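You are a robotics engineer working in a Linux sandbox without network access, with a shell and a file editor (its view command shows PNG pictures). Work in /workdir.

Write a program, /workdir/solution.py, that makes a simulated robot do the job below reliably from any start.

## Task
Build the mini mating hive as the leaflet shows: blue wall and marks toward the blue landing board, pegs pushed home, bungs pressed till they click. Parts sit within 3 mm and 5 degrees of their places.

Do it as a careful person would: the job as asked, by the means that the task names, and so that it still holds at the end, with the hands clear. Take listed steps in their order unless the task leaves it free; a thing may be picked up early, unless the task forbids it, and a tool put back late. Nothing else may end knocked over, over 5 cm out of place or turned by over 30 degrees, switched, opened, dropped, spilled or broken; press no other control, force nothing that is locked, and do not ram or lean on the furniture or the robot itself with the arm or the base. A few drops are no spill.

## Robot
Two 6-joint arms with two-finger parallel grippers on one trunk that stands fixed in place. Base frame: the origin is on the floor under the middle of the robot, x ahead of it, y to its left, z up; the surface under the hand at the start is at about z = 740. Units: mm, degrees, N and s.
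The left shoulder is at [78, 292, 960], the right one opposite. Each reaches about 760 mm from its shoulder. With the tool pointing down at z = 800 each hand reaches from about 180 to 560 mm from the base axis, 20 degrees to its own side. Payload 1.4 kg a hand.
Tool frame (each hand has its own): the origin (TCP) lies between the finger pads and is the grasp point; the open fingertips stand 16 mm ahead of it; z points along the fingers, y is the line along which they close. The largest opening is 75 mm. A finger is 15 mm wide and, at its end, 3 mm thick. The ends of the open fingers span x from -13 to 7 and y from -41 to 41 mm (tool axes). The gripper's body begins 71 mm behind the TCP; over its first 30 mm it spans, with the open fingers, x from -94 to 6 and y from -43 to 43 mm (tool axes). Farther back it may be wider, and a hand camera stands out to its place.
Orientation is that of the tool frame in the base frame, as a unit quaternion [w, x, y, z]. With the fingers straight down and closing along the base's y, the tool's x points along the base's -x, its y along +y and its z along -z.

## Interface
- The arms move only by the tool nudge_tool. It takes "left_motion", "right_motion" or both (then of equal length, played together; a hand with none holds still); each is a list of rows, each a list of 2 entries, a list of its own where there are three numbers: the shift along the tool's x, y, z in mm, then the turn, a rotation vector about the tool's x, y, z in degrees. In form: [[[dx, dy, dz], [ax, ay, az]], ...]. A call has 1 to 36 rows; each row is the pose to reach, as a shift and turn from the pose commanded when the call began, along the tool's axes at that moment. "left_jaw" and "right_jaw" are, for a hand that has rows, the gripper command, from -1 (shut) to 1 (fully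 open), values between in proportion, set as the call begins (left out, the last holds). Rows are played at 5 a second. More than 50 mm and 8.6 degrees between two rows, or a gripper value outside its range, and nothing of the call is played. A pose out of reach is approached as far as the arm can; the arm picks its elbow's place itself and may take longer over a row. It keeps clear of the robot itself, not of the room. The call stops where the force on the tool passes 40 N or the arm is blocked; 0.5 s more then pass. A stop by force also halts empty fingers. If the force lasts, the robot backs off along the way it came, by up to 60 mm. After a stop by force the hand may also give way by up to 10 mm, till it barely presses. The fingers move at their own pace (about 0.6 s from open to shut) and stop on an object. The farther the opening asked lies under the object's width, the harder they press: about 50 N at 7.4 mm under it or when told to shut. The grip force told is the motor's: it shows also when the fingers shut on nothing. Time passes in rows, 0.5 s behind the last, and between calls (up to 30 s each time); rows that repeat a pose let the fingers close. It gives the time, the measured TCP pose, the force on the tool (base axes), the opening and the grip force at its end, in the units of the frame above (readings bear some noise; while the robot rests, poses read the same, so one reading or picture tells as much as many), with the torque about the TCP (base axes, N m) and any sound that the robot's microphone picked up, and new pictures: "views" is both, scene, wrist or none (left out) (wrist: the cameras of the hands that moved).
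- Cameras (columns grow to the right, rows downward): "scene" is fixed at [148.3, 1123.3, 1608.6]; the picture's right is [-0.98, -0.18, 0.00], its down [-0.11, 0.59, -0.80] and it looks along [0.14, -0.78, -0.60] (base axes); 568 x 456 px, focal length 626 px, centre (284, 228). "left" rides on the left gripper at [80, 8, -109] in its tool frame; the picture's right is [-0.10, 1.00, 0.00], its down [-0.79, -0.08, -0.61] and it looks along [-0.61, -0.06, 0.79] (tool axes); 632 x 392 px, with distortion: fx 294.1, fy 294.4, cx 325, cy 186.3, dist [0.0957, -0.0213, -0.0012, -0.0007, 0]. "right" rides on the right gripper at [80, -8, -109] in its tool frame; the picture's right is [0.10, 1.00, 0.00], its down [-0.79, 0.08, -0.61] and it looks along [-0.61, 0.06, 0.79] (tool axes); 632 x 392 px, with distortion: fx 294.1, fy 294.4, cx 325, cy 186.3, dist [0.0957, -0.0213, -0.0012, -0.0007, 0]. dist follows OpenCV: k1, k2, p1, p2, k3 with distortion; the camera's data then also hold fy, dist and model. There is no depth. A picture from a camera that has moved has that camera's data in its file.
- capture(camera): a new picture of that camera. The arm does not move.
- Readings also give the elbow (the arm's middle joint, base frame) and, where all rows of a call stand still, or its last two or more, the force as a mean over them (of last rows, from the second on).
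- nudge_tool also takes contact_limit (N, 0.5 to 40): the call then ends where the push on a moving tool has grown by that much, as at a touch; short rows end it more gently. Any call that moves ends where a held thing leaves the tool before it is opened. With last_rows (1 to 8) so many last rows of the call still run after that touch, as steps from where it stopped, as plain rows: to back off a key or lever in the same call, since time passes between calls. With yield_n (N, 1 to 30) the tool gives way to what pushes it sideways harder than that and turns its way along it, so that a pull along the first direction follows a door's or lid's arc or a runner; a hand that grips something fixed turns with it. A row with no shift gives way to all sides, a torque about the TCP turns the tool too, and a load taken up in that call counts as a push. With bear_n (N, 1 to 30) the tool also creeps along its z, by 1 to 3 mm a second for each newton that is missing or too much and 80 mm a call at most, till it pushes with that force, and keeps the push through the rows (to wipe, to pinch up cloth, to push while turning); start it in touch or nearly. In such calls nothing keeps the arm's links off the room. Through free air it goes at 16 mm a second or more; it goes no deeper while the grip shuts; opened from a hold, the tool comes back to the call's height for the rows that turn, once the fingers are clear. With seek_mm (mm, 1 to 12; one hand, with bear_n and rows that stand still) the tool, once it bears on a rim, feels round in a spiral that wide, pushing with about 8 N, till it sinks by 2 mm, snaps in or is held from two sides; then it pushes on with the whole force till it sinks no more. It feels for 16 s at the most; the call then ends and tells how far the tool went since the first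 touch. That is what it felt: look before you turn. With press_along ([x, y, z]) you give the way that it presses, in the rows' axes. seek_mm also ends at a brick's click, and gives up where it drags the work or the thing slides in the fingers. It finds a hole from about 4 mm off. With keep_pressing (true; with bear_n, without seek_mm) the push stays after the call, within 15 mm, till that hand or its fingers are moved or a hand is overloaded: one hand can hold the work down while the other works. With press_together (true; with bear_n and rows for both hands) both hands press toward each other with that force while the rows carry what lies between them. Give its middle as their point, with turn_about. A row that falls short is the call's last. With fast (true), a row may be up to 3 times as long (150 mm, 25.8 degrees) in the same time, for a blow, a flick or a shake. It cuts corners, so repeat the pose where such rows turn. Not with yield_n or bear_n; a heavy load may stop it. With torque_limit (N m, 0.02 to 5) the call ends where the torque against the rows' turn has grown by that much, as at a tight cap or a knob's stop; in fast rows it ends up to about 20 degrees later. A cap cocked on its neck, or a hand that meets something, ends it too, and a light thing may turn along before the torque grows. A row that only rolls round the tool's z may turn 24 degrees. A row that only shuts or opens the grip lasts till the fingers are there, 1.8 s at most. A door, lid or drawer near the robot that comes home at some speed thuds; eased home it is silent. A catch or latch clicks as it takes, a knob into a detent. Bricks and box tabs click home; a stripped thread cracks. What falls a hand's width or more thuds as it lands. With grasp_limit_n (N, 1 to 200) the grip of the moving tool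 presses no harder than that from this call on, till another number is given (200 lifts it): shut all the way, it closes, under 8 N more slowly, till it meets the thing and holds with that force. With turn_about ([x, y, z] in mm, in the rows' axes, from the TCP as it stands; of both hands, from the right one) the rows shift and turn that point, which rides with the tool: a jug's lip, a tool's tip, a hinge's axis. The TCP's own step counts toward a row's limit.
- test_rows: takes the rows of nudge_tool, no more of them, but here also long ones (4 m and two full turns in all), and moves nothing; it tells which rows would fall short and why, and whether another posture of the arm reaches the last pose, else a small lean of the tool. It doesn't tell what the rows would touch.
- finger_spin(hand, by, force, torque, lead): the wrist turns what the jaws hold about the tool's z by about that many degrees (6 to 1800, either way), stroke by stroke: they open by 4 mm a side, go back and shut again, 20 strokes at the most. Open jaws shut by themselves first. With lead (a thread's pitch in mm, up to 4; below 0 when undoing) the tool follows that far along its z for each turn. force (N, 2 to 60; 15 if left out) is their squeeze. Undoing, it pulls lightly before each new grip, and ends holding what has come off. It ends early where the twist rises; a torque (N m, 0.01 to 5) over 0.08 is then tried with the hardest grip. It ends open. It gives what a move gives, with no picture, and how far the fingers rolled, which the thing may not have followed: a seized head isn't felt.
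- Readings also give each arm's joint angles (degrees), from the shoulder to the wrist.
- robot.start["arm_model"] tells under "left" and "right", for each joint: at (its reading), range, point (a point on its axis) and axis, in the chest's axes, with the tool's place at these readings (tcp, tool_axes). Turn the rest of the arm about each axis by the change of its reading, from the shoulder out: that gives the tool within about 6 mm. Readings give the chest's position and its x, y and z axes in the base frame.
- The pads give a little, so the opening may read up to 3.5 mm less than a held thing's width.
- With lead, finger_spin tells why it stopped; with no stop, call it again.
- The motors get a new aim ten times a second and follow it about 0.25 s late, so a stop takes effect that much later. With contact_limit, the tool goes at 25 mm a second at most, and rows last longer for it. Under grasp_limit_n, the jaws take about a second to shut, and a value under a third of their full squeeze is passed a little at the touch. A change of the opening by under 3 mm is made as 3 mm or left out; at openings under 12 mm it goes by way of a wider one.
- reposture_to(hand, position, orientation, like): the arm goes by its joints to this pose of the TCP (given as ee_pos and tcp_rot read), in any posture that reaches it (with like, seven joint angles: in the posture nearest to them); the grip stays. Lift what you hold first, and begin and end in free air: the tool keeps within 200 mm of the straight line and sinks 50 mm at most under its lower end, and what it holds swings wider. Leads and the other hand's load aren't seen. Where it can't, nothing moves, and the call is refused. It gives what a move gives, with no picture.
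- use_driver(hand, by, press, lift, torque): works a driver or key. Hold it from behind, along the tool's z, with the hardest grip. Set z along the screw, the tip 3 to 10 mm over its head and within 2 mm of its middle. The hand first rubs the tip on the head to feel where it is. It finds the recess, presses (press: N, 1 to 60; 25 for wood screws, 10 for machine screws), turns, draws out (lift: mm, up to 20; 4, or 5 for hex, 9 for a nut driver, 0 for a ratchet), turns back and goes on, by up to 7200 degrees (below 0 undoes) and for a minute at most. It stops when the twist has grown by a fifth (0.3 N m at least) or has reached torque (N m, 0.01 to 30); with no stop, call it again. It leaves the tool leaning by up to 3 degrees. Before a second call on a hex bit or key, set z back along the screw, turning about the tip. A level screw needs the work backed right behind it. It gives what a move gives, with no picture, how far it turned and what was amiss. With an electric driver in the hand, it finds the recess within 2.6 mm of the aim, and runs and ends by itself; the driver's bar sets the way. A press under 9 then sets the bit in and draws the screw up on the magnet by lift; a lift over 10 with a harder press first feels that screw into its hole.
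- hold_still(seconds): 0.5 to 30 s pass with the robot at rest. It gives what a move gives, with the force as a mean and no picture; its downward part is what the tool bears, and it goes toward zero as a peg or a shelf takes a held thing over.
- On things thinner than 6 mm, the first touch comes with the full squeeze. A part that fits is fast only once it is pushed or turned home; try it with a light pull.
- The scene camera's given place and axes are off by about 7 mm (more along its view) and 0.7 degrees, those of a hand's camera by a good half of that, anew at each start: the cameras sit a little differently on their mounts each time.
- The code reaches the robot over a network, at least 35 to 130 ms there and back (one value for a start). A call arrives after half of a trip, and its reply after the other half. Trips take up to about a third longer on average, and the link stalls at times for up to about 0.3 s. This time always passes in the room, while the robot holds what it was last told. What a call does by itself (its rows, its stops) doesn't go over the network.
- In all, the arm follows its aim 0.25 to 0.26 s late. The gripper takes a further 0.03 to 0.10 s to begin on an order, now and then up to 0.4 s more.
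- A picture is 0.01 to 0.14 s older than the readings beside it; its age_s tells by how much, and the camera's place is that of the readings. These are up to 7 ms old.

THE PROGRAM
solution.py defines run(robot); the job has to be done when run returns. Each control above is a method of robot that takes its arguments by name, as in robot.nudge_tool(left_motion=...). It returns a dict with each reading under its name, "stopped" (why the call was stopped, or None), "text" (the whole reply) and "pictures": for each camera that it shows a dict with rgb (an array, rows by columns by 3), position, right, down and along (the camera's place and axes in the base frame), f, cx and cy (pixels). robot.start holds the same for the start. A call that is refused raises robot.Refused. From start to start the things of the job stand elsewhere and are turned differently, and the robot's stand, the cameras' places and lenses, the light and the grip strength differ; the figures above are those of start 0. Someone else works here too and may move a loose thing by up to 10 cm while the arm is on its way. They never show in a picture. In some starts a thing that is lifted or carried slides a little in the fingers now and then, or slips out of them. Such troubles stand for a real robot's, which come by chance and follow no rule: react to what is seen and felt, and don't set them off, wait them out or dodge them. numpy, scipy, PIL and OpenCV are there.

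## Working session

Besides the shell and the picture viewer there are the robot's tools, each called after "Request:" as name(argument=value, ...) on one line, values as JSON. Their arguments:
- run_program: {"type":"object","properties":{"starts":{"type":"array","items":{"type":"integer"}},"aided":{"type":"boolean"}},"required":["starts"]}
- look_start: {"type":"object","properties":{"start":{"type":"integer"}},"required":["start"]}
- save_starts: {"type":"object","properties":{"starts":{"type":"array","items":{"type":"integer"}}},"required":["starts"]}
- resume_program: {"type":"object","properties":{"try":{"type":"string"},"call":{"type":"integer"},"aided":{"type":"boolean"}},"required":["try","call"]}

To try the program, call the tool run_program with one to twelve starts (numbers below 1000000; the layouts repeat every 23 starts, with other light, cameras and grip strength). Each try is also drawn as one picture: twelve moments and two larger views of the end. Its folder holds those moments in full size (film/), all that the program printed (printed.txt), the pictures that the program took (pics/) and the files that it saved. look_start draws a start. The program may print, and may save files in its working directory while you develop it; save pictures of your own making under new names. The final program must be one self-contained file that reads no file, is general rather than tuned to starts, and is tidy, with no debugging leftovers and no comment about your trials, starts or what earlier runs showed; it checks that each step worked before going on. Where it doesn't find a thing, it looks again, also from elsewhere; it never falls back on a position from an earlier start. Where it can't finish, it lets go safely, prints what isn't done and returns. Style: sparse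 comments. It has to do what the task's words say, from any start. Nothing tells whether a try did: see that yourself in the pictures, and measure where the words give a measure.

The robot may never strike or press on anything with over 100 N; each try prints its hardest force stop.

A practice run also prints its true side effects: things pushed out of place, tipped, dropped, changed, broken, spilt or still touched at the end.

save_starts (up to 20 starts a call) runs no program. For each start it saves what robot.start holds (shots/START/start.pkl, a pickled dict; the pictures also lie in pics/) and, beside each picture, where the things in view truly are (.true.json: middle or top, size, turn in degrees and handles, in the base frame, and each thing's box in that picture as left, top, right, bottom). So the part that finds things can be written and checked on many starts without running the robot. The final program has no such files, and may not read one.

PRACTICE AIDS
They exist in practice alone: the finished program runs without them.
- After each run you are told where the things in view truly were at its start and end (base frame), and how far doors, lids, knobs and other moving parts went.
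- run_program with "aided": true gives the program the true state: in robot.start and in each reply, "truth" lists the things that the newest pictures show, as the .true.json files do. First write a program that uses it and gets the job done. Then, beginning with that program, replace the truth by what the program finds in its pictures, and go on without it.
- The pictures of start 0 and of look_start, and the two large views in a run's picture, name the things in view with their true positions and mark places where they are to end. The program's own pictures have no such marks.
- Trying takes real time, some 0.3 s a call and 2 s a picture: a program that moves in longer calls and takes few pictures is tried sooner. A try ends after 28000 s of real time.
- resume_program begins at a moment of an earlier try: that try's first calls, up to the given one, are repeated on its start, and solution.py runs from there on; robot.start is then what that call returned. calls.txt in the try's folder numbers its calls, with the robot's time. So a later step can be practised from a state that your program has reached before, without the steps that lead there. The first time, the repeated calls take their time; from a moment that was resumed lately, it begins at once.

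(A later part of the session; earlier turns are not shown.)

```bash
cd /workdir && cat src/e_world.py src/z_log.py
```

```text
# ---------------------------------------------------------------- what is known: a Kalman filter over arms and parts

class Body:
    """A part. Its pose is kept relative to a parent: the room (None), a hand or another part."""

    def __init__(self, world, name, shape, loose=True):
        self.world, self.name, self.shape, self.loose, self.slot = world, name, shape, loose, world.allot(6)
        self.parent, self.local, self.known = None, np.eye(4), False
        world.bodies.append(self)

    @property
    def T(self):
        return self.local if self.parent is None else self.parent.T @ self.local

    def jacobian(self):
        J = np.zeros((6, len(self.world.P))) if self.parent is None else self.parent.jacobian()
        J[:, self.slot] += adjoint(self.T)
        return J

    def loosen(self, spread, frame=None):
        """Adds uncertainty along the axes of a frame; by default the room's, at the body's origin."""
        A = adjoint(inv(self.T) @ (pose(self.T[:3, 3]) if frame is None else frame))
        self.world.P[self.slot, self.slot] += A @ np.diag(np.square(spread)) @ A.T

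    def attach(self, parent):
        T, J, P = self.T, self.jacobian(), self.world.P
        F = np.eye(len(P))
        F[self.slot] = adjoint(inv(T)) @ (J if parent is None else J - parent.jacobian())
        self.world.P = F @ P @ F.T
        self.parent, self.local = parent, T if parent is None else inv(parent.T) @ T

    def reset(self, T, spread, parent=None, frame=None):
        self.parent, self.local = parent, T if parent is None else inv(parent.T) @ T
        self.world.P[self.slot] = self.world.P[:, self.slot] = 0
        self.known = True
        self.loosen(spread, frame)


class ArmModel:
    """Where a hand and its camera truly are, given the motor readings."""
    OFFSET, BASE, PLAY, MOUNT, DRIFT = (slice(k, k + 6) for k in range(0, 30, 6))
    DRIFT_SPREAD = np.array([.07, .06, .06, .1, .1, .12])
    PLAY_SCALE = np.array([.2, 3, 3, .4, .6, .8])

    def __init__(self, world, name):
        self.world, self.name, self.side = world, name, 1 if name == "left" else -1
        self.slot, self.origin = world.allot(30), pose([60, 300 * self.side, 960])
        self.errors = np.r_[np.zeros(6), 0, 0, -2, 0, -.6, 0, -.19, -.19, -.07, -.09, -.15, -.13, np.zeros(12)]
        spread = np.r_[.8, .9, 1.2, 3.5, 2, 2.5, 5, 5, 4, .5, .5, .2, [.05] * 6, 2.5, 2.5, 4.5, .3, .3, .3, self.DRIFT_SPREAD]
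        usual, mix = np.array([15., 20, 85, 75, 90, 15]), np.eye(30)
        mix[6:9, :6] = -(adjoint(pose(-forward(self.side, usual)[:3, 3])) @ joint_twists(self.side, usual))[:3]
        world.P[self.slot, self.slot] = mix @ np.diag(spread ** 2) @ mix.T
        self.q, self.command, self.play, self.opening, self.cached = None, None, np.zeros(6), 75., None

    def read(self, reply):
        q = np.delete(reply[self.name + "_joint angles"], 2)
        T = pose(reply[self.name + "_ee_pos"], quaternion_matrix(reply[self.name + "_tcp_rot"]))
        J = adjoint(inv(T)) @ joint_twists(self.side, q)
        weight = 1 / np.square([.12, .12, .12, .06, .06, .06])
        q = q + np.linalg.solve(J.T * weight @ J + np.eye(6) / .04 ** 2, J.T @ (weight * untwist(inv(forward(self.side, q)) @ T)))
        if self.command is None:
            self.command = self.q = q
        least, most = (np.tanh((self.command - q + stray) / self.PLAY_SCALE) for stray in (-.2, .2))
        self.assume(q, np.clip((self.link - q) / self.errors[self.PLAY], least, most), reply[self.name + "_gripper_width"])

    @property
    def link(self):
        """The readings less the play in the gears."""
        return self.q + self.errors[self.PLAY] * self.play

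    def assume(self, q, play, opening):
        moved = np.maximum(abs(q + self.errors[self.PLAY] * play - self.link) - .04, 0)
        kept = np.exp(-moved / 30 - .05 * min(moved.max(), 2))
        drift = np.arange(len(self.world.P))[self.slot][self.DRIFT]
        self.errors[self.DRIFT] *= kept
        self.world.P[drift] *= kept[:, None]
        self.world.P[:, drift] *= kept
        self.world.P[drift, drift] += (1 - kept ** 2) * self.DRIFT_SPREAD ** 2
        self.q, self.play, self.opening, self.cached = q, play, opening, None

    def true_angles(self, q, play):
        e, pitch, roll = self.errors, (q[..., 1:4].sum(-1) - 180) * RAD, (q[..., 4] - 90) * RAD
        q = q + e[self.OFFSET] + e[self.PLAY] * play + e[self.DRIFT]
        q[..., 3] -= np.sin(pitch) * (.35 + .25 * np.cos(roll))
        q[..., 4] -= np.sin(roll) * np.cos(pitch) * .28
        return q

    def base(self):
        return self.origin @ twist(self.errors[self.BASE]) @ inv(self.origin)

    def tool_at(self, q, play=0):
        return self.base() @ forward(self.side, self.true_angles(q, play))

    def angles_for(self, T, play=0):
        """Motor angles that truly bring the tool to T."""
        goal = inverse(self.side, inv(self.base()) @ T)
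        q = goal - self.errors[self.OFFSET]
        return q + goal - self.true_angles(q, play)

    @property
    def T(self):
        if self.cached is None:
            self.cached = self.tool_at(self.q, self.play)
        return self.cached

    def mount(self):
        return camera_mount(self.side) @ twist(self.errors[self.MOUNT])

    def camera(self):
        return self.T @ self.mount()

    def jacobian(self, of_camera=False):
        J, own = np.zeros((6, len(self.world.P))), np.zeros((6, 30))
        own[:, self.OFFSET] = own[:, self.DRIFT] = adjoint(self.base()) @ joint_twists(self.side, self.true_angles(self.q, self.play))
        own[:, self.PLAY] = own[:, self.OFFSET] * self.play
        own[:, self.BASE] = adjoint(self.origin)
        if of_camera:
            own[:, self.MOUNT] = adjoint(self.camera())
        J[:, self.slot] = own
        return J

    @property
    def shape(self):
        return gripper_shape(self.side, self.opening)


class World:
    SLACK = np.square([.1, .1, .1, .05, .05, .05])

    def __init__(self):
        self.P, self.bodies, self.arms = np.zeros((0, 0)), [], []

    def allot(self, size):
        self.P = np.pad(self.P, (0, size))
        return slice(len(self.P) - size, len(self.P))

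    def state(self):
        return [a.errors.copy() for a in self.arms], [b.local for b in self.bodies]

    def set_state(self, state, change):
        for arm, errors in zip(self.arms, state[0]):
            arm.errors, arm.cached = errors + change[arm.slot], None
        for body, local in zip(self.bodies, state[1]):
            body.local = local @ twist(change[body.slot])

    def snapshot(self):
        return self.state(), self.P.copy(), [(b.parent, b.known) for b in self.bodies]

    def restore(self, snapshot):
        self.P = snapshot[1].copy()
        self.set_state(snapshot[0], np.zeros(len(self.P)))
        for body, standing in zip(self.bodies, snapshot[2]):
            body.parent, body.known = standing

    def constrain(self, A, values, spread):
        """Takes in that A @ (change of state) should be these values."""
        PA = self.P @ A.T
        gain = PA @ np.linalg.inv(A @ PA + np.diag(np.square(spread)))
        self.set_state(self.state(), gain @ values)
        self.P = self.P - gain @ PA.T

    def recall(self, view=None):
        """Puts the arms as they were in a view, or as they are now."""
        for k, arm in enumerate(self.arms):
            arm.assume(*(view.postures[k] if view else arm.posture))

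    def in_view(self, arm, view):
        eye = inv(arm.camera())
        return [t for t in self.arms + [b for b in self.bodies if b.known] if view.may_show(t.shape, eye @ t.T)]

    def observe(self, arm, view, wanted=None, least=.45):
        """Fits the filter to the edges in a picture. Returns (share of edges found, their number) for each thing."""
        things, start = self.in_view(arm, view), self.state()
        shapes = [thing.shape for thing in things]
        wanted = [t for t in things if (t in self.bodies if wanted is None else t in wanted)]
        result, used = {}, list(wanted)
        while used:
            scores, change, shrink = self.fit_edges(arm, view, things, shapes, used, start)
            result.update(scores)
            wrong = [t for t in used if scores[t][0] < least and scores[t][1] >= 8]
            if not wrong:
                self.P = self.P - shrink
                self.P = (self.P + self.P.T) / 2
                break
            used = [t for t in used if t not in wrong]
            self.set_state(start, 0 * change)
        return result

    def fit_edges(self, arm, view, things, shapes, used, start):
        n, change, slack = 6 * len(used), np.zeros(len(self.P)), np.zeros(6 * len(used))
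        belief, limit = None, 30.
        while True:
            eye, J = inv(arm.camera()), arm.jacobian(of_camera=True)
            A = np.vstack([adjoint(inv(t.T)) @ (t.jacobian() - J) for t in used])
            prior = A @ self.P @ A.T + np.diag(np.tile(self.SLACK, len(used)))
            belief = prior if belief is None else belief
            items = [(shape, eye @ t.T) for shape, t in zip(shapes, things)]
            order, matches, widest = [things.index(t) for t in used], [], 0
            for k, e in enumerate(view.edges(items, order, eye[:3, 2], 6. if limit > 8 else 4.)):
                part = slice(6 * k, 6 * k + 6)
                if len(e) >= 8:
                    j = view.jacobian(e, items[order[k]][1])
                    spread = np.clip(1.5 * np.sqrt(((j @ belief[part, part]) * j).sum(1)), 1.2, limit / 2)
                    widest = max(widest, np.median(spread))
                    matches.append((used[k], part, j, spread, view.scan(e, np.ceil(2 * np.percentile(spread, 80)))))
            here = A @ change
            y, scores = here + slack, {t: (0., 0) for t in used}
            for narrowing in (1., .7, .5, .35):
                H, b = np.zeros((n, n)), np.zeros(n)
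                for thing, part, j, spread, scan in matches:
                    expected = j @ (y - here)[part]
                    place, strength = nearest_steps(scan, expected, np.maximum(spread * narrowing, 1))
                    scale = np.maximum(spread * narrowing * .6, .45)
                    weight = strength / (scale ** 2 + (place - expected) ** 2) / 4
                    H[part, part], b[part] = j.T * weight @ j, j.T @ (weight * (place + j @ here[part]))
                    scores[thing] = (np.mean((abs(place - expected) < .9) & (strength > 0)), len(j))
                solver = np.linalg.inv(np.eye(n) + H @ prior)
                y = prior @ solver @ b
            change = self.P @ A.T @ solver @ b
            slack = y - A @ change
            self.set_state(start, change)
            if widest < 1.6 and np.abs(y - here).max() < 1.5 or limit < 2.5:
                return scores, change, self.P @ A.T @ solver @ H @ A @ self.P
            belief, limit = 9 * prior @ solver + .1 * belief, min(limit, 2 * widest + 2) * .6

    def find_fingers(self, arm, view):
        """Corrects the camera's place on the hand from the outline of the fingers."""
        T, grid = inv(arm.mount()), np.arange(-13.5, 14, 1.5)
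        e = view.edges([(arm.shape, T)], [0], -T[:3, 2], 6.)[0]
        dark = cv2.GaussianBlur(((view.rgb.max(2) < 80) & (np.ptp(view.rgb, axis=2) < 20)).astype(np.float32), (0, 0), 2)
        shifts = np.array(list(itertools.product(grid, repeat=3)))
        uv, outward = view.pixels(apply(T, e.points) + shifts[:, None]), 3 * e.normal * np.where(e.inside[:, :1], 1, -1)
        best = shifts[(sample(dark, uv - outward) - sample(dark, uv + outward)).mean(1).argmax()]
        A = np.eye(len(self.P))[arm.slot][arm.MOUNT][:3]
        self.constrain(A, -best, [1.2, 1.2, 1.5])
        return self.observe(arm, view, [arm])[arm][0]


import pickle, time, os, traceback
DEV = dict(n=0, t=0., file=None, cpu=time.process_time())


def say(*a):
    if DEV["file"] is None:
        DEV["file"] = open(DEV.get("path", "dev.txt"), "w")
    print(f"{DEV['n']:4d} {DEV['t']:5.0f}", *a, file=DEV["file"], flush=True)


def short(b):
    return "".join(w[:3] for w in b.name.split()[:1]) + (b.name[-4] if "rack" in b.name else "") + str(b.world.bodies.index(b) - 6 if b.name in ("long wall", "frame", "peg", "bung") else "")


class Logged:
    def __init__(self, robot, first=0):
        self.robot, self.file, self.start = robot, open("log.pk", "wb"), robot.start
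        DEV["n"] = first
        self.note("start", {}, robot.start)

    def note(self, name, kw, o):
        o = dict(o)
        o["pictures"] = {k: {a: b for a, b in p.items() if a != "rgb"} for k, p in o.get("pictures", {}).items()}
        o.update(n=DEV["n"], call=name, kw=kw)
        DEV["t"] = o.get("t", DEV["t"])
        text = o.get("text", "")
        extra = [l for l in text.split("\n") if l and not l.startswith(("t: ", "left_", "right_", "chest ", "left joints", "right joints"))]
        if o.get("stopped") or extra and name != "start":
            say("   !!", o.get("stopped"), str(extra)[:300])
        pickle.dump(o, self.file)
        self.file.flush()

    def __getattr__(self, name):
        f = getattr(self.robot, name)
        if name == "Refused":
            return f

        def call(*a, **kw):
            o = f(*a, **kw)
            DEV["n"] += 1
            self.note(name, kw, o)
            return o
        return call


def state_of(B):
    things = B.hands + B.world.bodies
    ix = lambda x: None if x is None else things.index(x)
    return dict(P=B.world.P, n=DEV["n"], outline=B.outline, certainty={ix(k): v for k, v in B.certainty.items()}, unfilled=len(B.unfilled),
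                seated={ix(k): v for k, v in B.seated.items()}, samples=[B.samples.get(h) for h in B.hands],
                bodies=[(ix(b.parent), b.local, b.known) for b in B.world.bodies],
                hands=[{**{k: v for k, v in h.__dict__.items() if k not in ("world", "robot", "load", "reply", "cached")}, "load": ix(h.load)} for h in B.hands])


def checkpoint(B):
    pickle.dump({**state_of(B), "samples": [v and v.__dict__ for v in state_of(B)["samples"]]}, open(f"cp{DEV['n']}.pk", "wb"))
    say("CHECKPOINT", len(SEATS) - len(B.unfilled), "cpu", round(time.process_time() - DEV["cpu"]), "rss", __import__("resource").getrusage(0).ru_maxrss // 1024)


def load_state(B, s):
    things = B.hands + B.world.bodies
    at = lambda k: None if k is None else things[k]
    B.world.P, B.outline = s["P"], s["outline"]
    B.room.shape = room_shape(B.outline)
    B.certainty = {at(k): v for k, v in s["certainty"].items()}
    B.unfilled, B.seated = list(SEATS[len(SEATS) - s["unfilled"]:]), {at(k): v for k, v in s["seated"].items()}
    for b, (p, T, known) in zip(B.world.bodies, s["bodies"]):
        b.parent, b.local, b.known = at(p), T, known
    for h, d, v in zip(B.hands, s["hands"], s["samples"]):
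        h.__dict__.update({**d, "load": at(d["load"]), "cached": None})
        B.samples[h] = View.__new__(View)
        B.samples[h].__dict__.update(v)
    DEV["n"] = s["n"]


def resume(B):
    import glob
    q = np.r_[B.hands[0].q, B.hands[1].q]
    best = min(((abs(np.r_[s["hands"][0]["q"], s["hands"][1]["q"]] - q).max(), -int(f.split("/")[-2][:3]), f) for f in glob.glob("/workdir/runs/0[12][0-9]*/cp*.pk") + glob.glob("/workdir/runs/0[3-9]*/cp*.pk") + glob.glob("/workdir/runs/1*/cp*.pk")
                if int(f.split("/")[-2][:3]) >= 19 for s in [pickle.load(open(f, "rb"))]))
    load_state(B, pickle.load(open(best[2], "rb")))
    say("resumed", best)
```

```bash
cd /workdir && cat src/f_find.py; cat ed.py sm.py dv.py
```

```text
# ---------------------------------------------------------------- finding things by their colours

# an area of (log(red / green), log(blue / green)) and a range of log(green), in hundredths and relative to the table
TONES = {TABLE: (rect(-9, 9, -9, 9), -50, 25), PLY: (rect(-40, -10, -5, 28), 55, 200), PINE: (rect(-36, -5, -10, 17), 10, 200), PRINT: (rect(-40, -10, 0, 35), 30, 200),
         WHITE: ([(-40, 17), (-22, 4), (-6, 4), (-15, 35), (-40, 35)], -20, 200), STEEL: (rect(-37, -19, 17, 37), -35, 52),
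         GLASS: (rect(-37, -19, 15, 33), 0, 50), BLACK: (rect(-37, -7, 6, 37), -200, -35), RACK: (rect(-10, 10, -30, -2), 20, 80),
         BLUE: (rect(-130, -50, 30, 130), -200, 200), GREEN: (rect(-130, -50, -130, -10), -200, 200),
         ORANGE: (rect(20, 48, -130, -45), -200, 200), WAX: (rect(-12, 12, -110, -40), -200, 50),
         YELLOW: ([(-38, -8), (-20, -10), (-8, -35), (18, -55), (20, -130), (-30, -130)], -90, 200),
         RED: ([(22, 21), (22, 45), (130, 45), (130, -30), (80, -20), (55, 10)], -200, 200),
         BRICK: ([(20, 6), (45, 4), (70, -20), (70, -55), (40, -50), (20, -15)], -200, 200)}
rng = np.random.default_rng(0)
DIRECTIONS = np.array([unit([np.cos(2.4 * k + 1), np.sin(2.4 * k + 1), np.tan(np.arcsin(k / 100 - .995))]) for k in range(200)])


@functools.lru_cache(24)
def tones(view):
    """The three channels, in hundredths and with 128 for the table."""
    r, g, b = cv2.split(np.log(cv2.GaussianBlur(view.rgb, (0, 0), .7).astype(np.float32) + 6))
    tone = np.stack([r - g - .34, b - g + .34, g - 4.48])
    coarse = tone[:, ::6, ::6].reshape(3, -1)
    table = coarse[:, (abs(coarse) < [[.12], [.12], [.45]]).all(0)]
    middle = np.median(table, 1)[:, None, None] if table.shape[1] > 500 else 0
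    return np.clip((tone - middle) * 100 + 128.5, 0, 255).astype(np.uint8)


@functools.lru_cache(None)
def tone_tables(colour):
    area, low, high = TONES[colour]
    hues = cv2.fillPoly(np.zeros((256, 256), np.float32), [np.array(area) + 128], 1)
    return cv2.GaussianBlur(hues, (0, 0), 2.5), np.clip(np.minimum(np.arange(256) - 128 - low, high + 128 - np.arange(256)) / 15 + .5, 0, 1).astype(np.float32)


def colour_share(view, colour):
    (red, blue, light), (hues, lights) = tones(view), tone_tables(colour)
    return hues[blue, red] * cv2.LUT(light, lights)


@functools.lru_cache(None)
def confusable(a, b):
    return a == PRINT or a == GREY and b in (WHITE, STEEL, GLASS, BLACK, PRINT) or a in TONES and all((x * y).max() > .6 for x, y in zip(tone_tables(a), tone_tables(b)))


def probes(items, reach, up, top, most=80):
    """For each colour, pairs of points just inside and just outside the borders of its faces."""
    pairs = {}
    for shape, T in items:
        for loops, normal, colour, lift in shape.faces:
            shows = colour in TONES and up @ T[:3, :3] @ normal > (.5 if colour == RACK else -.5)
            for k, loop in enumerate(loops if shows else []):
                a = shape.vertices[loop]
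                along = np.roll(a, -1, 0) - a
                area, length = np.cross(a, along).sum(0) @ normal / 2, norm(along, axis=1)
                if k and abs(area) < 300:
                    continue
                i = rng.choice(len(a), rng.poisson(length.sum() / 3), p=length / length.sum())
                border = a[i] + rng.random((len(i), 1)) * along[i]
                out = np.cross(along[i], normal) / length[i, None] * np.sign(area) * (-1 if k else 1)
                inner, outer = border - out * min(.7 * reach, abs(area) / length.sum()), border + out * reach
                clear = (abs(outer[:, None] - shape.blocks[:, :3]) > shape.blocks[:, 3:] + .5).any(2).all(1) | (lift > 0)
                pairs.setdefault(colour, []).extend(apply(T, np.stack([inner, outer], 1)[clear & (apply(T, inner) @ up < top)]))
    return {colour: (np.array(p)[rng.permutation(len(p))[:most]], len(p) ** .5) for colour, p in pairs.items() if p}


@functools.lru_cache(None)
def surface_points(shape, count=150):
    """Points spread over the faces of a shape, their normals, and from which directions nothing of it hides them."""
    corners, normals = [], []
    for loops, normal, _, _ in shape.faces:
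        loop = shape.vertices[loops[0]]
        corners += [(loop.mean(0), loop[i - 1], loop[i]) for i in range(len(loop))]
        normals += [normal] * len(loop)
    corners = np.array(corners)
    area = np.cumsum(norm(np.cross(corners[:, 1] - corners[:, 0], corners[:, 2] - corners[:, 0]), axis=1))
    k = np.searchsorted(area, (np.arange(count) + .5) / count * area[-1])
    points, normals = (rng.dirichlet([1, 1, 1], count)[..., None] * corners[k]).sum(1), np.array(normals)[k]
    relative = shape.blocks[:, :3] - points[:, None]
    own = (abs(relative + .3 * normals[:, None]) < shape.blocks[:, 3:]).all(2)
    middle, half = relative / DIRECTIONS[:, None, None], shape.blocks[:, 3:] / abs(DIRECTIONS[:, None, None])
    hit = (middle + half).min(3) > np.maximum((middle - half).max(3), .3)
    return points, normals, ~(hit & ~own).any(2)


def evolve(Ts, judge, centre, radius, free, finest):
    """Improves the best of these poses by trial, keeping unlike ones alive; gives (score, pose), best first."""
    scores = judge(Ts)
    for keep, spread in zip((240, 160, 120, 100, 80, 70, 60, 50, 50, 50), np.geomspace(.25 * radius + 4 * finest, finest, 10)):
        order = np.argsort(-scores)[:4 * keep]
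        marks = np.c_[Ts[order, :3, :3].reshape(-1, 9), (Ts[order, :3, :3] @ centre + Ts[order, :3, 3]) / radius]
        rivals = np.tril(cdist(marks, marks) < .8, -1).sum(1)
        Ts = np.repeat(Ts[order[np.argsort(-scores[order] * .85 ** rivals)[:keep]]], 12, 0)
        change = rng.normal(size=(len(Ts), 6)) * free * spread * (np.arange(len(Ts)) % 12 > 0)[:, None] * rng.random((len(Ts), 1))
        R = Rotation.from_rotvec(change[:, 3:] / radius).as_matrix() @ Ts[:, :3, :3]
        Ts[:, :3, 3] += change[:, :3] + (Ts[:, :3, :3] - R) @ centre
        Ts[:, :3, :3] = R
        scores = judge(Ts).reshape(-1, 12)
        Ts, scores = Ts[np.arange(len(scores)) * 12 + scores.argmax(1)], scores.max(1)
    return [(scores[k], Ts[k]) for k in np.argsort(-scores)]


def moved_points(Ts, points):
    return ((Ts[:, :3].reshape(-1, 4).astype(np.float32)) @ np.c_[points, np.ones(len(points))].T.astype(np.float32)).reshape(len(Ts), 3, -1)


class Finder:
    """Looks for things in a set of views, leaving out what known things hide or explain."""

    def __init__(self, world, views, ignore=()):
        self.sights = []
        for view in views:
            world.recall(view)
            eye = inv(view.arm.camera())
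            items = [(t.shape, eye @ t.T) for t in world.in_view(view.arm, view) if t not in ignore]
            depth, face = view.render(items)
            free = 1 / np.maximum(cv2.dilate(np.where(view.valid & ~view.behind_hand, depth, 1), np.ones((3, 3))), 1e-4)
            self.sights.append((view, eye, free, face.astype(np.int16), [f[2] for shape, _ in items for f in shape.faces]))

    def evidence(self, sight, colour):
        """For each pixel: how well it shows the colour, and up to what distance that tells something."""
        view, _, free, face, colours = sight
        known = {c: confusable(c, colour) for c in set(colours)}
        unclear = cv2.dilate(np.array([known[c] for c in colours] + [0], np.uint8)[face], np.ones((5, 5)))
        return cv2.merge([colour_share(view, colour), np.where(unclear, -1, free).astype(np.float32)])

    def volume(self, colour, low, size, step):
        """How consistently each cell of a box shows the colour."""
        nx, ny, nz = size.tolist()
        total, weight = np.full((nz, ny, nx), .03, np.float32), np.full((nz, ny, nx), .4, np.float32)
        for sight in self.sights:
            view, eye, image = sight[0], sight[1], self.evidence(sight, colour)
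            K = np.array([[view.f, 0, view.c[0]], [0, view.f, view.c[1]], [0, 0, 1]])
            across = (np.arange(nx) * eye[2, 0] + np.arange(ny)[:, None] * eye[2, 1]).astype(np.float32) * step
            for k in range(nz):
                corner = apply(eye, low + k * step * UP)
                share, free = cv2.split(cv2.warpPerspective(image, K @ np.c_[eye[:3, :2] * step, corner], (nx, ny),
                                                            flags=cv2.WARP_INVERSE_MAP | cv2.INTER_NEAREST))
                distance = across + np.float32(corner[2] + step / 2)
                w = ((distance < free) & (distance > 50)) * (1e5 / (distance * distance + 3e4))
                total[k] += w * share
                weight[k] += w
        return np.pad(total / weight, 1)

    def search(self, items, low, high, rest=None, step=4., avoid=(), turn=180):
        """Likely poses in a box. With rest they are that pose, turned and shifted over the table."""
        up, free = (0 * UP, np.ones(6)) if rest is None else (rest[2, :3], np.array([1, 1, 0, 0, 0, 1]))
        pairs, volumes, starts = probes(items, step, up, high[2] - TABLE_Z + 1), {}, []
        for colour, (points, _) in pairs.items():
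            top = high[2] if rest is None else min(apply(rest, points)[..., 2].max() + step, high[2])
            volume = volumes[colour] = self.volume(colour, low, np.ceil((np.r_[high[:2], max(top, low[2])] - low) / step).astype(int) + 1, step)
            for place in avoid:
                volume[tuple(slice(max(i - 5, 0), max(i + 8, 0)) for i in ((place - low) / step).astype(int)[::-1])] *= .1
            for point in points[:12, 0]:
                layer = 0 if rest is None else int(np.clip((apply(rest, point)[2] - low[2]) / step + 1.5, 1, len(volume) - 2))
                part, n = volume if rest is None else volume[layer:layer + 1], 700 // len(pairs)
                cells = np.flatnonzero(part >= .3 * part.max())
                chance = part.ravel()[cells].astype(float) ** 3
                places = low + step * (np.transpose(np.unravel_index(rng.choice(cells, n, p=chance / chance.sum()), part.shape))[:, ::-1] - 1)
                Ts = np.tile(np.eye(4) if rest is None else rest, (n, 1, 1))
                turns = Rotation.random(n, rng) if rest is None else Rotation.from_rotvec(rng.uniform(-turn, turn, (n, 1)) * RAD * UP)
                Ts[:, :3, :3] = turns.as_matrix() @ Ts[:, :3, :3]
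                Ts[:, :3, 3] += (places - Ts[:, :3, :3] @ point - Ts[:, :3, 3]) * free[:3]
                starts.append(Ts)

        def judge(Ts):
            total, to_cells = 0, pose(1.5 - low / step, np.eye(3) / step) @ Ts
            for colour, (points, weight) in pairs.items():
                x, y, z = np.moveaxis(moved_points(to_cells, points.reshape(-1, 3)).astype(np.int32), 1, 0)
                values = volumes[colour].ravel()[np.ravel_multi_index((z, y, x), volumes[colour].shape, mode="clip")]
                total = total + weight * (values[:, ::2].mean(1) - (.6 if rest is not None else .8) * values[:, 1::2].mean(1))
            return total / sum(weight for _, weight in pairs.values())

        Ts, points = np.concatenate(starts), np.vstack([p[:, 0] for p, _ in pairs.values()])
        return evolve(Ts, judge, points.mean(0), norm(points.std(0)), free, step / 4)

    def orient(self, shape, place):
        """Likely poses of a part of one colour near a place, by how well outline and shading fit the views."""
        points, normals, bare = surface_points(shape)
        centre, colour, merits, used = points.mean(0), shape.faces[0][2], [], []
        cloud = place + rng.normal(size=(60, 3)) * shape.radius / 3
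        for view, eye, free, *_ in self.sights:
            around = apply(eye, cloud)
            limit = cv2.remap(free, *view.pixels(around)[None].astype(np.float32).transpose(2, 0, 1), cv2.INTER_NEAREST)[0]
            merits.append(np.mean((limit > around[:, 2] - shape.radius) & (around[:, 2] > 50)) ** 2 / norm(around.mean(0)))
        for k in np.argsort(merits)[::-1][:np.count_nonzero(merits)][:7]:
            view, eye = self.sights[k][:2]
            share, free = cv2.split(self.evidence(self.sights[k], colour))
            lit = np.clip((tones(view)[0].astype(np.float32) + tones(view)[2] - 281) / 30, -1, 1)
            used.append((view, eye, cv2.merge([2 * share - .9, .5 * share * lit, free])))

        def judge(Ts):
            total, upward = np.zeros(len(Ts)), np.clip((Ts[:, 2, :3] @ normals.T - .45) / .35, -1, 1).astype(np.float32)
            for view, eye, image in used:
                seen = eye @ Ts
                x, y, z = np.moveaxis(moved_points(seen, points), 1, 0)
                toward = inv(seen)[:, :3, 3] - centre
                toward /= norm(toward, axis=1)[:, None]
                facing = np.maximum(toward @ normals.T, 0).astype(np.float32) * bare[(toward @ DIRECTIONS.T).argmax(1)]
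                scale = np.float32(view.f) / np.maximum(z, 20)
                fits, lit, free = cv2.split(cv2.remap(image, x * scale + np.float32(view.c[0]), y * scale + np.float32(view.c[1]), cv2.INTER_LINEAR))
                total += (facing * (fits + lit * upward) * (z < free + 3)).mean(1)
            sunk = np.maximum(TABLE_Z - 1 - moved_points(Ts, points)[:, 2].min(1), 0)
            return total * 4 / max(len(used), 1) - .04 * sunk

        Ts = np.tile(np.eye(4), (2400, 1, 1))
        square = Rotation.from_rotvec(rng.uniform(-3.2, 3.2, (1200, 1)) * UP) * Rotation.create_group("O")[rng.integers(24, size=1200)]
        Ts[:, :3, :3] = np.r_[Rotation.random(1200, rng).as_matrix(), square.as_matrix()]
        Ts[:, :3, 3] = place - Ts[:, :3, :3] @ centre + rng.normal(size=(len(Ts), 3)) * shape.radius / 12
        return evolve(Ts, judge, centre, norm(points.std(0)), np.ones(6), .5)


    def table_outline(self):
        low, step = np.array([0, -900, TABLE_Z]), 8.
        shown = self.volume(TABLE, low, np.array([140, 225, 1]), step)[1, 1:-1, 1:-1] > .45
        cells = cv2.findNonZero(cv2.dilate(cv2.erode(shown.astype(np.uint8), np.ones((5, 5))), np.ones((7, 7))))
        return cv2.approxPolyDP(cv2.convexHull(cells), 1, True)[:, 0] * step + low[:2]


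LYING, LOOSE = np.array([1, 1, 0, 0, 0, .6]), np.array([1, 1, 1, 2, 2, 2])
ON_TABLE = pose([0, 0, TABLE_Z])


def best_views(world, centre, views):
    ranked = []
    for view in views:
        world.recall(view)
        x, y, z = apply(inv(view.arm.camera()), centre)
        ranked.append(max(z, 1) * (1 + (x / z) ** 4 + 8 * (y / z) ** 4 + 4 * (y > 0) * (1 - min(abs(x / z), .8))) + 1e6 * (z < 40))
    return [views[k] for k in np.argsort(ranked)]


def agreement(world, bodies, views):
    """Fits these bodies to the views; gives the share of their edges that was found."""
    scores = []
    for view in views:
        world.recall(view)
        scores += world.observe(view.arm, view, bodies, .3).values()
    return sum(share * n for share, n in scores) / (sum(n for _, n in scores) + 5)


def distinct(found, shape, most):
    kept = []
    for score, T in found:
        points = apply(T, shape.vertices[::max(len(shape.vertices) // 24, 1)])
        if score > .6 * found[0][0] and len(kept) < most and all(
                norm(points[:, None] - apply(other, shape.vertices), axis=2).min(1).max() > 4 + .05 * shape.radius for _, other in kept):
            kept.append((score, T))
    return kept


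def trials(world, group, found, views, spread):
    """Tries poses of a group [(body, pose in the group)] against the edges; gives (merit, share of edges, state) for each."""
    results, before, first = [], world.snapshot(), group[0][0]
    for score, T in found:
        first.reset(T, spread)
        for body, place in group[1:]:
            body.reset(T @ place, [1, 1, .2, .5, .2, .5], first)
        share = agreement(world, [body for body, _ in group], best_views(world, apply(T, first.shape.centre), views)[:5])
        results.append((share + min(score, 1) / 2, share, world.snapshot()))
        world.restore(before)
    return results


def locate(world, body, views, low, high, usual=None, contents=(), likely=()):
    """Finds a part: at the likely poses, else resting in the usual way, else in any pose. Gives the share of its edges found."""
    group, shape, tried = [(body, np.eye(4)), *contents], body.shape, []
    items = [(b.shape, T) for b, T in group]
    results = trials(world, group, [(1, T) for T in likely], views, LOOSE * 1.2)
    finder = Finder(world, views, [b for b, _ in group])
    for rest in ([] if usual is None else [usual]) * 2 + [None] * 3 * body.loose:
        if max((share for _, share, _ in results), default=0) > .62:
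            break
        found = finder.search(items, low, high, rest, avoid=tried)
        if rest is None:
            tried.append(apply(found[0][1], shape.weight_centre))
        if rest is None and shape.radius < 60:
            found = finder.orient(shape, apply(found[0][1], surface_points(shape)[0].mean(0)))
        found = distinct(found, shape, 7 if shape.radius < 60 else 3)
        if rest is not None and len(shape.turns) == 1 and found:
            found.append((found[0][0], found[0][1] @ pose(shape.centre) @ pose(R=rz(180)) @ pose(-shape.centre)))
        results += trials(world, group, found, views, LOOSE * 1.5 if rest is None else LYING * 4)
    _, share, state = max(results, key=lambda result: result[0], default=(0, 0, world.snapshot()))
    world.restore(state)
    return share
def sub(f,a,b,n=1):
    f='/workdir/'+(f if '.' in f else [x for x in __import__('glob').glob('src/'+f+'_*.py',root_dir='/workdir') if 'param' not in x][0])
    s=open(f).read();assert s.count(a)>=1,(f,a);assert n!=1 or s.count(a)==1,('many',f,a);open(f,'w').write(s.replace(a,b))
# sm.py RUNGLOB : one compact line of events per run
import sys,glob,re,itertools
for d in sorted(sum([glob.glob('runs/'+a+'*') for a in sys.argv[1:]],[])):
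    out=[]
    for l in open(d+'/dev.txt'):
        w=l.split()
        if len(w)<3 or not w[0].isdigit():
            if 'Error' in l:out.append('**'+l.strip()[:80])
            continue
        n,t=w[:2];w=w[2:]
        if w[0]=='aside':out.append('ASIDE')
        if w[0]=='pick':i=w.index('lean');out.append(f"{w[1][:3]}{n}:{w[i-3][0].upper()}{float(w[i-1]):.0f}"+(f"/{w[i+1]}" if w[i+1]!='0' else ''))
        if w[0]=='move' and w[-2]!='seat':out.append('>'+w[-2])
        if w[0]=='ENTER':out.append('+' if 'ok' in w else '-')
        if w[0]=='pressed':out.append('p')
        if w[0]=='find':out.append('find')
        if w[0]=='pinched':out.append('pinch'+w[2])
        if w[0]=='!!' and not ('None [\'stops so far' in l):out.append('!'+('click' if 'click' in l else 'thud' if 'thud' in l else w[1]))
        if w[0]=='deviation':
            a=[float(x) for x in re.findall(r'[\d.]+',l.split('[')[1])]
            if 1.5<a[0]<40 or (a[1]>2 and a[0]<40):out.append(f'dev{a[0]}/{a[1]}')
        if w[0]=='TROUBLE':out.append('T'+n+'('+('mis' if 'Mislaid' in l else l.split("('")[-1].split('("')[-1][4:-3][-24:])+')')
        if w[0]=='FAIL':out.append('**FAIL')
    s=' '.join(k+(f'x{n}' if n>1 else '') for k,g in itertools.groupby(out) for n in [len(list(g))])
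    print(d[5:],t+'s',s.replace(' +','+').replace(' -','-').replace(' >','>'))
import sys,re
run,a,b=sys.argv[1],int(sys.argv[2]),int(sys.argv[3]);keep=sys.argv[4:] 
for l in open(f'runs/{run}/dev.txt'):
    w=l.split()
    if len(w)>2 and w[0].isdigit() and a<=int(w[0])<=b:
        if w[2]=='see':
            k=[x for x in w[4:] if any(x.startswith(p) for p in keep)]
            if k:print(w[0],'see',w[3],*k)
        elif w[2]=='aim' and 'aim' not in keep or w[2]=='!!' and '!!' not in keep:pass
        else:
            s=' '.join([w[0]]+w[2:]).replace('[ ','[').replace(' ]',']')
            s=re.sub(r'-?\d\.\d+e[+-]\d+',lambda m:f'{float(m.group()):.1f}',s)
            if 'F' not in keep:s=re.sub(r' F \[[^\]]*\]','',s)
            if 'floor' not in keep:s=re.sub(r' floor \[.*','',s)
            print(s[:170])
```

```bash
cd /workdir && python3 sm.py 022; grep CHECKPOINT runs/022_start6/dev.txt | tr -s ' ' | tr '\n' ';'; ls runs/022_start6/pics | grep -c png; ls runs | tr '\n' ' '; df -h . | tail -1; cat dry.py
```

```text
022_start0 1722s ASIDE bun42:L8>lay p dev2.85/2.0 scr61:L1+ lon87:L1+ lon116:L1+ blu141:L1+x2 gre167:L2+x2 par190:L1+x2 find cup220:R3 !None+x2-x3+ lad282:R2+x2 px2 T309(ladder is stuck)+x2 px2 T325(ladder is stuck)+x2 px2 T341(ladder is stuck)+x2 px2 T357(ladder is stuck)+x2 px2 T371(ladder is stuck)+x2 px2 T387(ladder is stuck)+x2 px2 T405(ladder is stuck)+x2 px2 **FAIL T421(   839  TROUBLE No)>lay fra430:R2+x2 px2 fra458:R2+x2 fra483:R2 T487(mis) find fra495:R2+x2 p fra530:R5/8 T546(mis) find fra555:R5/8+x2 yel589:L4 T597(mis) find yel606:L4 T613(mis) find yel622:L4 T630(mis) find yel639:L4 T652(mis) find yel661:L4 T674(mis) find yel683:L4 T696(mis) find yel705:L4 T718(mis) find yel727:L4 **FAIL whi740:L12 T749(mis) find !None T778(a row can; nothing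 moved) find T778(a row can; nothing moved) find T778(a row can; nothing moved) find T778(a row can; nothing moved) find T778(a row can; nothing moved) find T778(a row can; nothing moved) find **FAIL cov778:R2 T787(a row can; nothing moved) T788(a row can; nothing moved) T789(a row can; nothing moved) T790(a row can; nothing moved) T791(a row can; nothing moved) T792(a row can; nothing moved) T793(a row can; nothing moved) **FAIL
022_start14 1924s ASIDE bun42:L8>lay p scr60:R1 !None+ lon101:L1+ lon129:L1+ blu156:L1+x2 gre180:L1+x2 par206:L1+x2 cup229:R3+x2-x2+ lad287:R8/14+x2 px2 T314(ladder is stuck)+x2 px2 T331(ladder is stuck)+x2 px2 T352(ladder is stuck)+x2 px2 T372(ladder is stuck)+x2 px2 T396(ladder is stuck)+x2 px2 T413(ladder is stuck)+x2 px2 T436(ladder is stuck)+x2 px2 **FAIL T460(   895  TROUBLE No)>lay fra468:L2+x2 fra497:L2+x2 dev1.6/0.2 fra529:R2+x2 p fra558:R2+-+ dev1.8/0.1 yel594:L3 !thudx2 T615(mis) find T666(llow slide was not found) find T716(llow slide was not found) find T768(llow slide was not found) find T818(llow slide was not found) find T826( slide cannot be grasped)x2 **FAIL whi826:L10 T835(mis) find whi843:L10>pass T882(mis) find>None T891(lace for the white slide)>None T892(lace for the white slide)>None T893(lace for the white slide)>None T894(lace for the white slide)>None T895(lace for the white slide)>None **FAIL T896(  1908  TROUBLE No)>None T897(lace for the white slide)>None T898(lace for the white slide)>None T899(lace for the white slide)>None T900(lace for the white slide) !None>None T901(lace for the white slide)>None T902(lace for the white slide)>None T903(lace for the white slide)>None **FAIL
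022_start2 1595s ASIDE peg42:R29/-8>lay ASIDE bun73:R8 !None>lay px2 T90(bung is stuck)>lay px2 ASIDE whi102:R36/-32 T111(mis) findx2 whi128:R26>lay px2 T147(mis) findx2 whi163:R26>lay scr178:L1 T192(mis) find scr200:L1 T218(mis) find scr226:L1-x6 T360(screen does not go in)-x6 T451(screen does not go in)-x6 T560(screen does not go in)-x6 T647(screen does not go in)-x6 T737(screen does not go in)-x6 **FAIL T819(  1543  TROUBLE No)>lay lon828:L6/-8>None T841( place for the long wall) T841(se is out of reach)x6 **FAIL
022_start3 903s ASIDE bun42:R25 T55(mis) find bun64:R25>lay px2 T79(bung is stuck)>lay px2 T86(bung is stuck)>lay px2 T93(bung is stuck)>lay px2 T100(bung is stuck)>lay px2 T107(bung is stuck)>lay px2 T114(bung is stuck)>lay px2 **FAIL scr121:L1-+ lon165:L1 T174(mis) find T175(ree way for the left arm) find T205(long wall was not found) find T235(long wall was not found) find T265(long wall was not found) find T295(long wall was not found) find T325(long wall was not found) find **FAIL
022_start4 661s ASIDE find T93(bung was not found) find bun144:L8>lay T161(mis) find bun170:L26>lay px2 scr195:L1+ lon230:L5/8 T249(se is out of reach) T253(se is out of reach) T257(se is out of reach) T261(se is out of reach) T265(se is out of reach) T269(se is out of reach) T273(se is out of reach) **FAIL
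022_start5 267s ASIDE peg42:R10>lay scr57:L2+ lon82:L6/8 T96(se is out of reach) T100(se is out of reach) T104(se is out of reach) T108(se is out of reach) T112(se is out of reach) T116(se is out of reach) T120(se is out of reach) **FAIL
022_start6 4193s ASIDE bun42:L9>lay scr57:L1-x2+ lon120:L1+ T170(mis) findx2 lon190:L1-x6 T302(long wall does not go in)-x6 T409(long wall does not go in)+ lon445:L5/8+ blu481:L1+x2 gre514:L1+-+ par552:L1+-+ cup605:R10/-14-+x3 lad643:R2+x2 px2 T664(ladder is stuck)+x2 px2 T680(ladder is stuck)+x2 px2 T697(ladder is stuck)+x2 px2 T718(ladder is stuck)+x2 px2 T737(ladder is stuck)+x2 px2 T754(ladder is stuck)+x2 px2 fra772:R3+x2 p fra803:R3+x2 p fra835:R2+x2 p fra864:R2+x2 yel895:R8>pass-x6 T1061(low slide does not go in) !stopped T1071( is now the measured one)-+ whi1102:R2 T1120(mis) find whi1129:R2 T1148(mis) findx2 whi1165:R3+ cov1209:L2 T1219(mis) find cov1228:L2 T1236(mis) find cov1245:L2-x6 T1379(cover does not go in)-x4+ lid1443:L1 T1455(mis) find lid1463:L1 T1475(mis) find lid1483:L1-x3+ peg1540:R13/-8>pass T1626(peg does not go in)>lay find peg1643:L1 pinch19.8 peg1684:L14/-8 T1688(mis) find peg1696:L14/-8 T1698(mis) findx2 peg1714:L14/-8>lay peg1732:L2 pinch19.5 bun1773:L1 T1777(mis) find bun1786:L1 T1789(mis) find bun1798:L1 T1801(mis) find bun1810:L1 T1815(mis) find bun1824:L1 T1830(mis) find bun1839:L1 T1842(mis) find bun1851:L1 T1854(mis) find bun1863:L1 **FAIL bun1866:R1+ px3 !None p !stopped T1898( is now the measured one) T1908(mis) find bun1917:L1 T1922(mis) find bun1931:L1 T1941(mis) find bun1950:L1 T1960(mis) findx2 bun1978:R1+ px4 !stopped T2028( is now the measured one) T2050(mis) find bun2059:R1 **FAIL
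022_start9 965s ASIDE bun42:L8>lay p dev4.047/2.0 ASIDE bun59:R25>lay px2 T73(bung is stuck)>lay px2 T80(bung is stuck)>lay px2 T87(bung is stuck)>lay px2 T94(bung is stuck)>lay px2 T101(bung is stuck)>lay px2 T108(bung is stuck)>lay px2 T115(bung is stuck)>lay px2 **FAIL scr122:L1+ lon154:L1 T163(mis) find T193(long wall was not found) find T223(long wall was not found) find T253(long wall was not found) find T283(long wall was not found) find T313(long wall was not found) find T343(long wall was not found) find **FAIL
 42 86 CHECKPOINT 0 cpu 55 rss 290; 57 145 CHECKPOINT 0 cpu 63 rss 290; 120 264 CHECKPOINT 1 cpu 69 rss 290; 445 842 CHECKPOINT 2 cpu 115 rss 290; 481 907 CHECKPOINT 3 cpu 117 rss 290; 514 966 CHECKPOINT 4 cpu 120 rss 290; 552 1044 CHECKPOINT 5 cpu 125 rss 290; 605 1132 CHECKPOINT 6 cpu 128 rss 290; 643 1207 CHECKPOINT 7 cpu 134 rss 290; 772 1449 CHECKPOINT 8 cpu 146 rss 290; 803 1513 CHECKPOINT 9 cpu 150 rss 300; 835 1573 CHECKPOINT 10 cpu 154 rss 300; 864 1628 CHECKPOINT 11 cpu 158 rss 300; 895 1684 CHECKPOINT 12 cpu 162 rss 300;1102 2017 CHECKPOINT 13 cpu 178 rss 300;1209 2249 CHECKPOINT 14 cpu 188 rss 300;1443 2673 CHECKPOINT 15 cpu 209 rss 300;1540 2858 CHECKPOINT 16 cpu 217 rss 300;1684 3156 CHECKPOINT 17 cpu 233 rss 300;1773 3352 CHECKPOINT 18 cpu 245 rss 300;757
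002_start1 004_start0 005_start1 006_start15 006_start21 006_start35 006_start36 007_start36 008_start1 008_start15 008_start21 009_start1 009_start7 010_start1 010_start15 011_start0 011_start1 011_start10 011_start11 011_start2 011_start3 011_start4 011_start5 011_start6 011_start7 011_start8 011_start9 012_start12 012_start13 012_start14 012_start15 012_start16 012_start17 012_start18 012_start19 012_start20 012_start21 012_start22 013_start0 014_start0 014_start14 014_start4 015_start0 015_start14 015_start4 016_start10 016_start3 016_start5 017_start10 017_start3 017_start5 018_start3 019_start0 019_start14 020_start0 021_start14 022_start0 022_start14 022_start2 022_start3 022_start4 022_start5 022_start6 022_start9 /dev/vda        252G  3.7G   78G   5% /
import os,sys;os.environ['OPENBLAS_NUM_THREADS']='1'
exec(open('dev3.py').read())
import glob
for f in sorted(glob.glob('src/[i-m]_*.py'))+['src/z_log.py']:exec(compile(open(f).read(),f,'exec'))
NAMES='room leaflet floor wall_rack frame_rack small_rack blue green orange long0 long1 frame0 frame1 frame2 frame3 lid cover cup ladder screen yellow white bung0 bung1 peg0 peg1'.split()
class Fake:
    def __init__(s,st):s.start=start(st)
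class Refused(Exception):pass
Fake.Refused=Refused
def nudge(self,rows,opening=None,**k):
    DEV['n']+=1;DEV['t']+=.6+.2*len(rows)
    self.assume(self.q,np.zeros(6),self.opening if opening is None else (opening or self.expect));self.posture=(self.q,self.play,self.opening);self.reply={**self.reply,'stopped':None};self.clicked=True
def send(self,commands,opening=None):
    if not np.isfinite(commands).all():raise Trouble('a pose is out of reach')
    q=self.link;n=np.linalg.cholesky(self.scatter(q))@rng.normal(size=6)*NOISE;z=self.lead(q,np.zeros(6))[0]
    for c in commands:
        z=self.lead(c,np.zeros(6))[0];b=self.lead(c,np.ones(6))[0]-z;q=np.clip(q,c+n-z-b,c+n-z+b)
    p=self.load
    if p is not None and FIT and FIT[0].part is p:
        self.assume(q,np.zeros(6),self.opening);l=FIT[0].level()
        if l<0 and abs(FIT[0].places(FIT[0].middle)[:2]).max()<40:q=self.angles_for(pose(-l*UP)@self.T)
    self.command=commands[-1];self.assume(q,np.zeros(6),self.opening);self.nudge(commands,opening)
NOISE=.7;FIT=[];run0=Fitting.run
def run1(s,*a):
    FIT[:]=[s]
    try:return run0(s,*a)
    finally:FIT[:]=[]
Fitting.run=run1
Hand.nudge=nudge;Hand.send=send
class Dry(Builder):
    def photograph(s,*h):DEV['t']+=.7;DEV['pics']=DEV.get('pics',0)+len(h);return []
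    def study(s,v):return collections.defaultdict(lambda:.9)
    def search(s,b,*a,**k):b.known=True;return True
    def pinch_home(s,peg,seat):
        for h in s.hands:h.expect=20
        return super().pinch_home(peg,seat)
    def grasp(s,hand,part,g):hand.expect=g.width;return super().grasp(hand,part,g)
def dry(st):
    W,V,T=load(st);B=Dry(Fake(st));DEV.update(file=None,path=f'v/dry{st}.txt',n=0,t=0,pics=0)
    for h,a in zip(B.hands,W.arms):h.errors=a.errors;h.cached=None;B.samples[h]=V[0 if h.side>0 else 1]
    for b,n in zip(B.world.bodies,NAMES):b.reset(T[n],LOOSE);B.certainty[b]=1
    fn=f'v/outline{st}.pkl'
    if not os.path.exists(fn):pickle.dump(Finder(W,V).table_outline(),open(fn,'wb'))
    B.outline=pickle.load(open(fn,'rb'));B.room.shape=room_shape(B.outline);return B
if __name__=='__main__':
  for st in map(int,sys.argv[1:]):
    B=dry(st);t=time.time()
    try:B.clear_site()
    except Trouble as e:say('FAIL',e)
    for seat in SEATS:
        try:B.fill(seat)
        except Trouble as e:
            say('FAIL',e);p=B.choose(seat)
            for h in B.hands:h.carry(None)
            p.reset(B.floor.T@seat.pose,LOOSE,B.floor);B.seated[p]=B.unfilled.pop(0).pose
    out=[]
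    for l in open(f'v/dry{st}.txt'):
        w=l.split()[2:]
        if w[0]=='aside':out.append('ASIDE')
        if w[0]=='pick':i=w.index('lean');out.append(f"{w[1][:3]}:{w[i-3][0].upper()}{float(w[i-1]):.0f}"+(f"/{w[i+1]}" if w[i+1]!='0' else ''))
        if w[0]=='move' and w[-2]!='seat':out[-1]+='>'+w[-2]
        if w[0]=='TROUBLE':out.append('T('+l.split("('")[-1][4:-3][:28]+')')
        if w[0]=='FAIL':out.append('**FAIL')
    print(st,f"cpu{time.time()-t:.0f} t{DEV['t']:.0f} pics{DEV['pics']}",' '.join(k+(f'x{n}' if n>1 else '') for k,g in itertools.groupby(out) for n in [len(list(g))]),flush=True)
```

```bash
cd /workdir && cat runs/0[12]*/dev.txt | grep -a '!!' | grep -av "None \['stops so far[^']*'\]$" | cut -c12- | sed 's/[0-9]\+/N/g' | sort | uniq -c | sort -rn | cut -c1-330 | head -20; grep -a "a row can" runs/022_start0/dev.txt | head -2 | cut -c1-400; python3 dv.py 022_start0 589 606 yel | head -30
```

```text
      4    !! None ['left hand out of reach, approached as far as the arm can: row N (row N: joint N at its end (N is at the shoulder); short by N.N mm and N.N degrees)']
      2    !! stopped in row N (right hand): the arm was blocked; the commanded pose is now the measured one ['stops so far: N, the hardest at N N', 'stopped in row N (right hand): the arm was blocked; the commanded pose is now the measured one']
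      1    !! stopped in row N (left hand): the held thing left the tool; the commanded pose is now the measured one ['heard: thud', 'stopped in row N (left hand): the held thing left the tool; the commanded pose is now the measured one']
      1    !! stopped in row N (left hand): the force on the tool passed its limit at N N (the readings are from after the stop); the commanded pose is now the measured one ['stops so far: N, the hardest at N N', 'stopped in row N (left hand): the force on the tool passed its limit at N N (the readings are from after the stop); 
      1    !! None ['heard: thud, thud']
      1    !! None ['heard: snap', 'stops so far: N, the hardest at N N']
      1    !! None ["right hand out of reach, approached as far as the arm can: row N (row N: the arm would meet the robot's body; short by N.N mm and N.N degrees)"]
 778  1685  TROUBLE Trouble('the left arm refused a move: row 1 steps farther than a row can; nothing moved')
 778  1685  TROUBLE Trouble('the left arm refused a move: row 1 steps farther than a row can; nothing moved')
589 see lr yel:96/99
589 deviation [1.1 0.1] [-0.1 0.4 1.0 0.1 0.1 180.0]
589 DONE frame
589 CHECKPOINT 12 cpu 137 rss 295
589 pick yellow slide left seat 3.6 lean 0 w 40.0 [0. 0. 95. 127. -127. 0.]
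592 see l yel:89/84
594 see l yel:92/90
595 at grasp [0.8 -14.9 -16. 0.1 -0.5 3.7]
597 see l yel:39/93
597 TROUBLE Mislaid('the yellow slide is not where it was thought to be')
597 find yellow slide
606 search yellow slide 0.82 True [220. 106. 749.] [1. -1. -96.]
606 pick yellow slide left seat 3.6 lean 0 w 40.0 [0. 0. 95. 127. -127. 0.]
```

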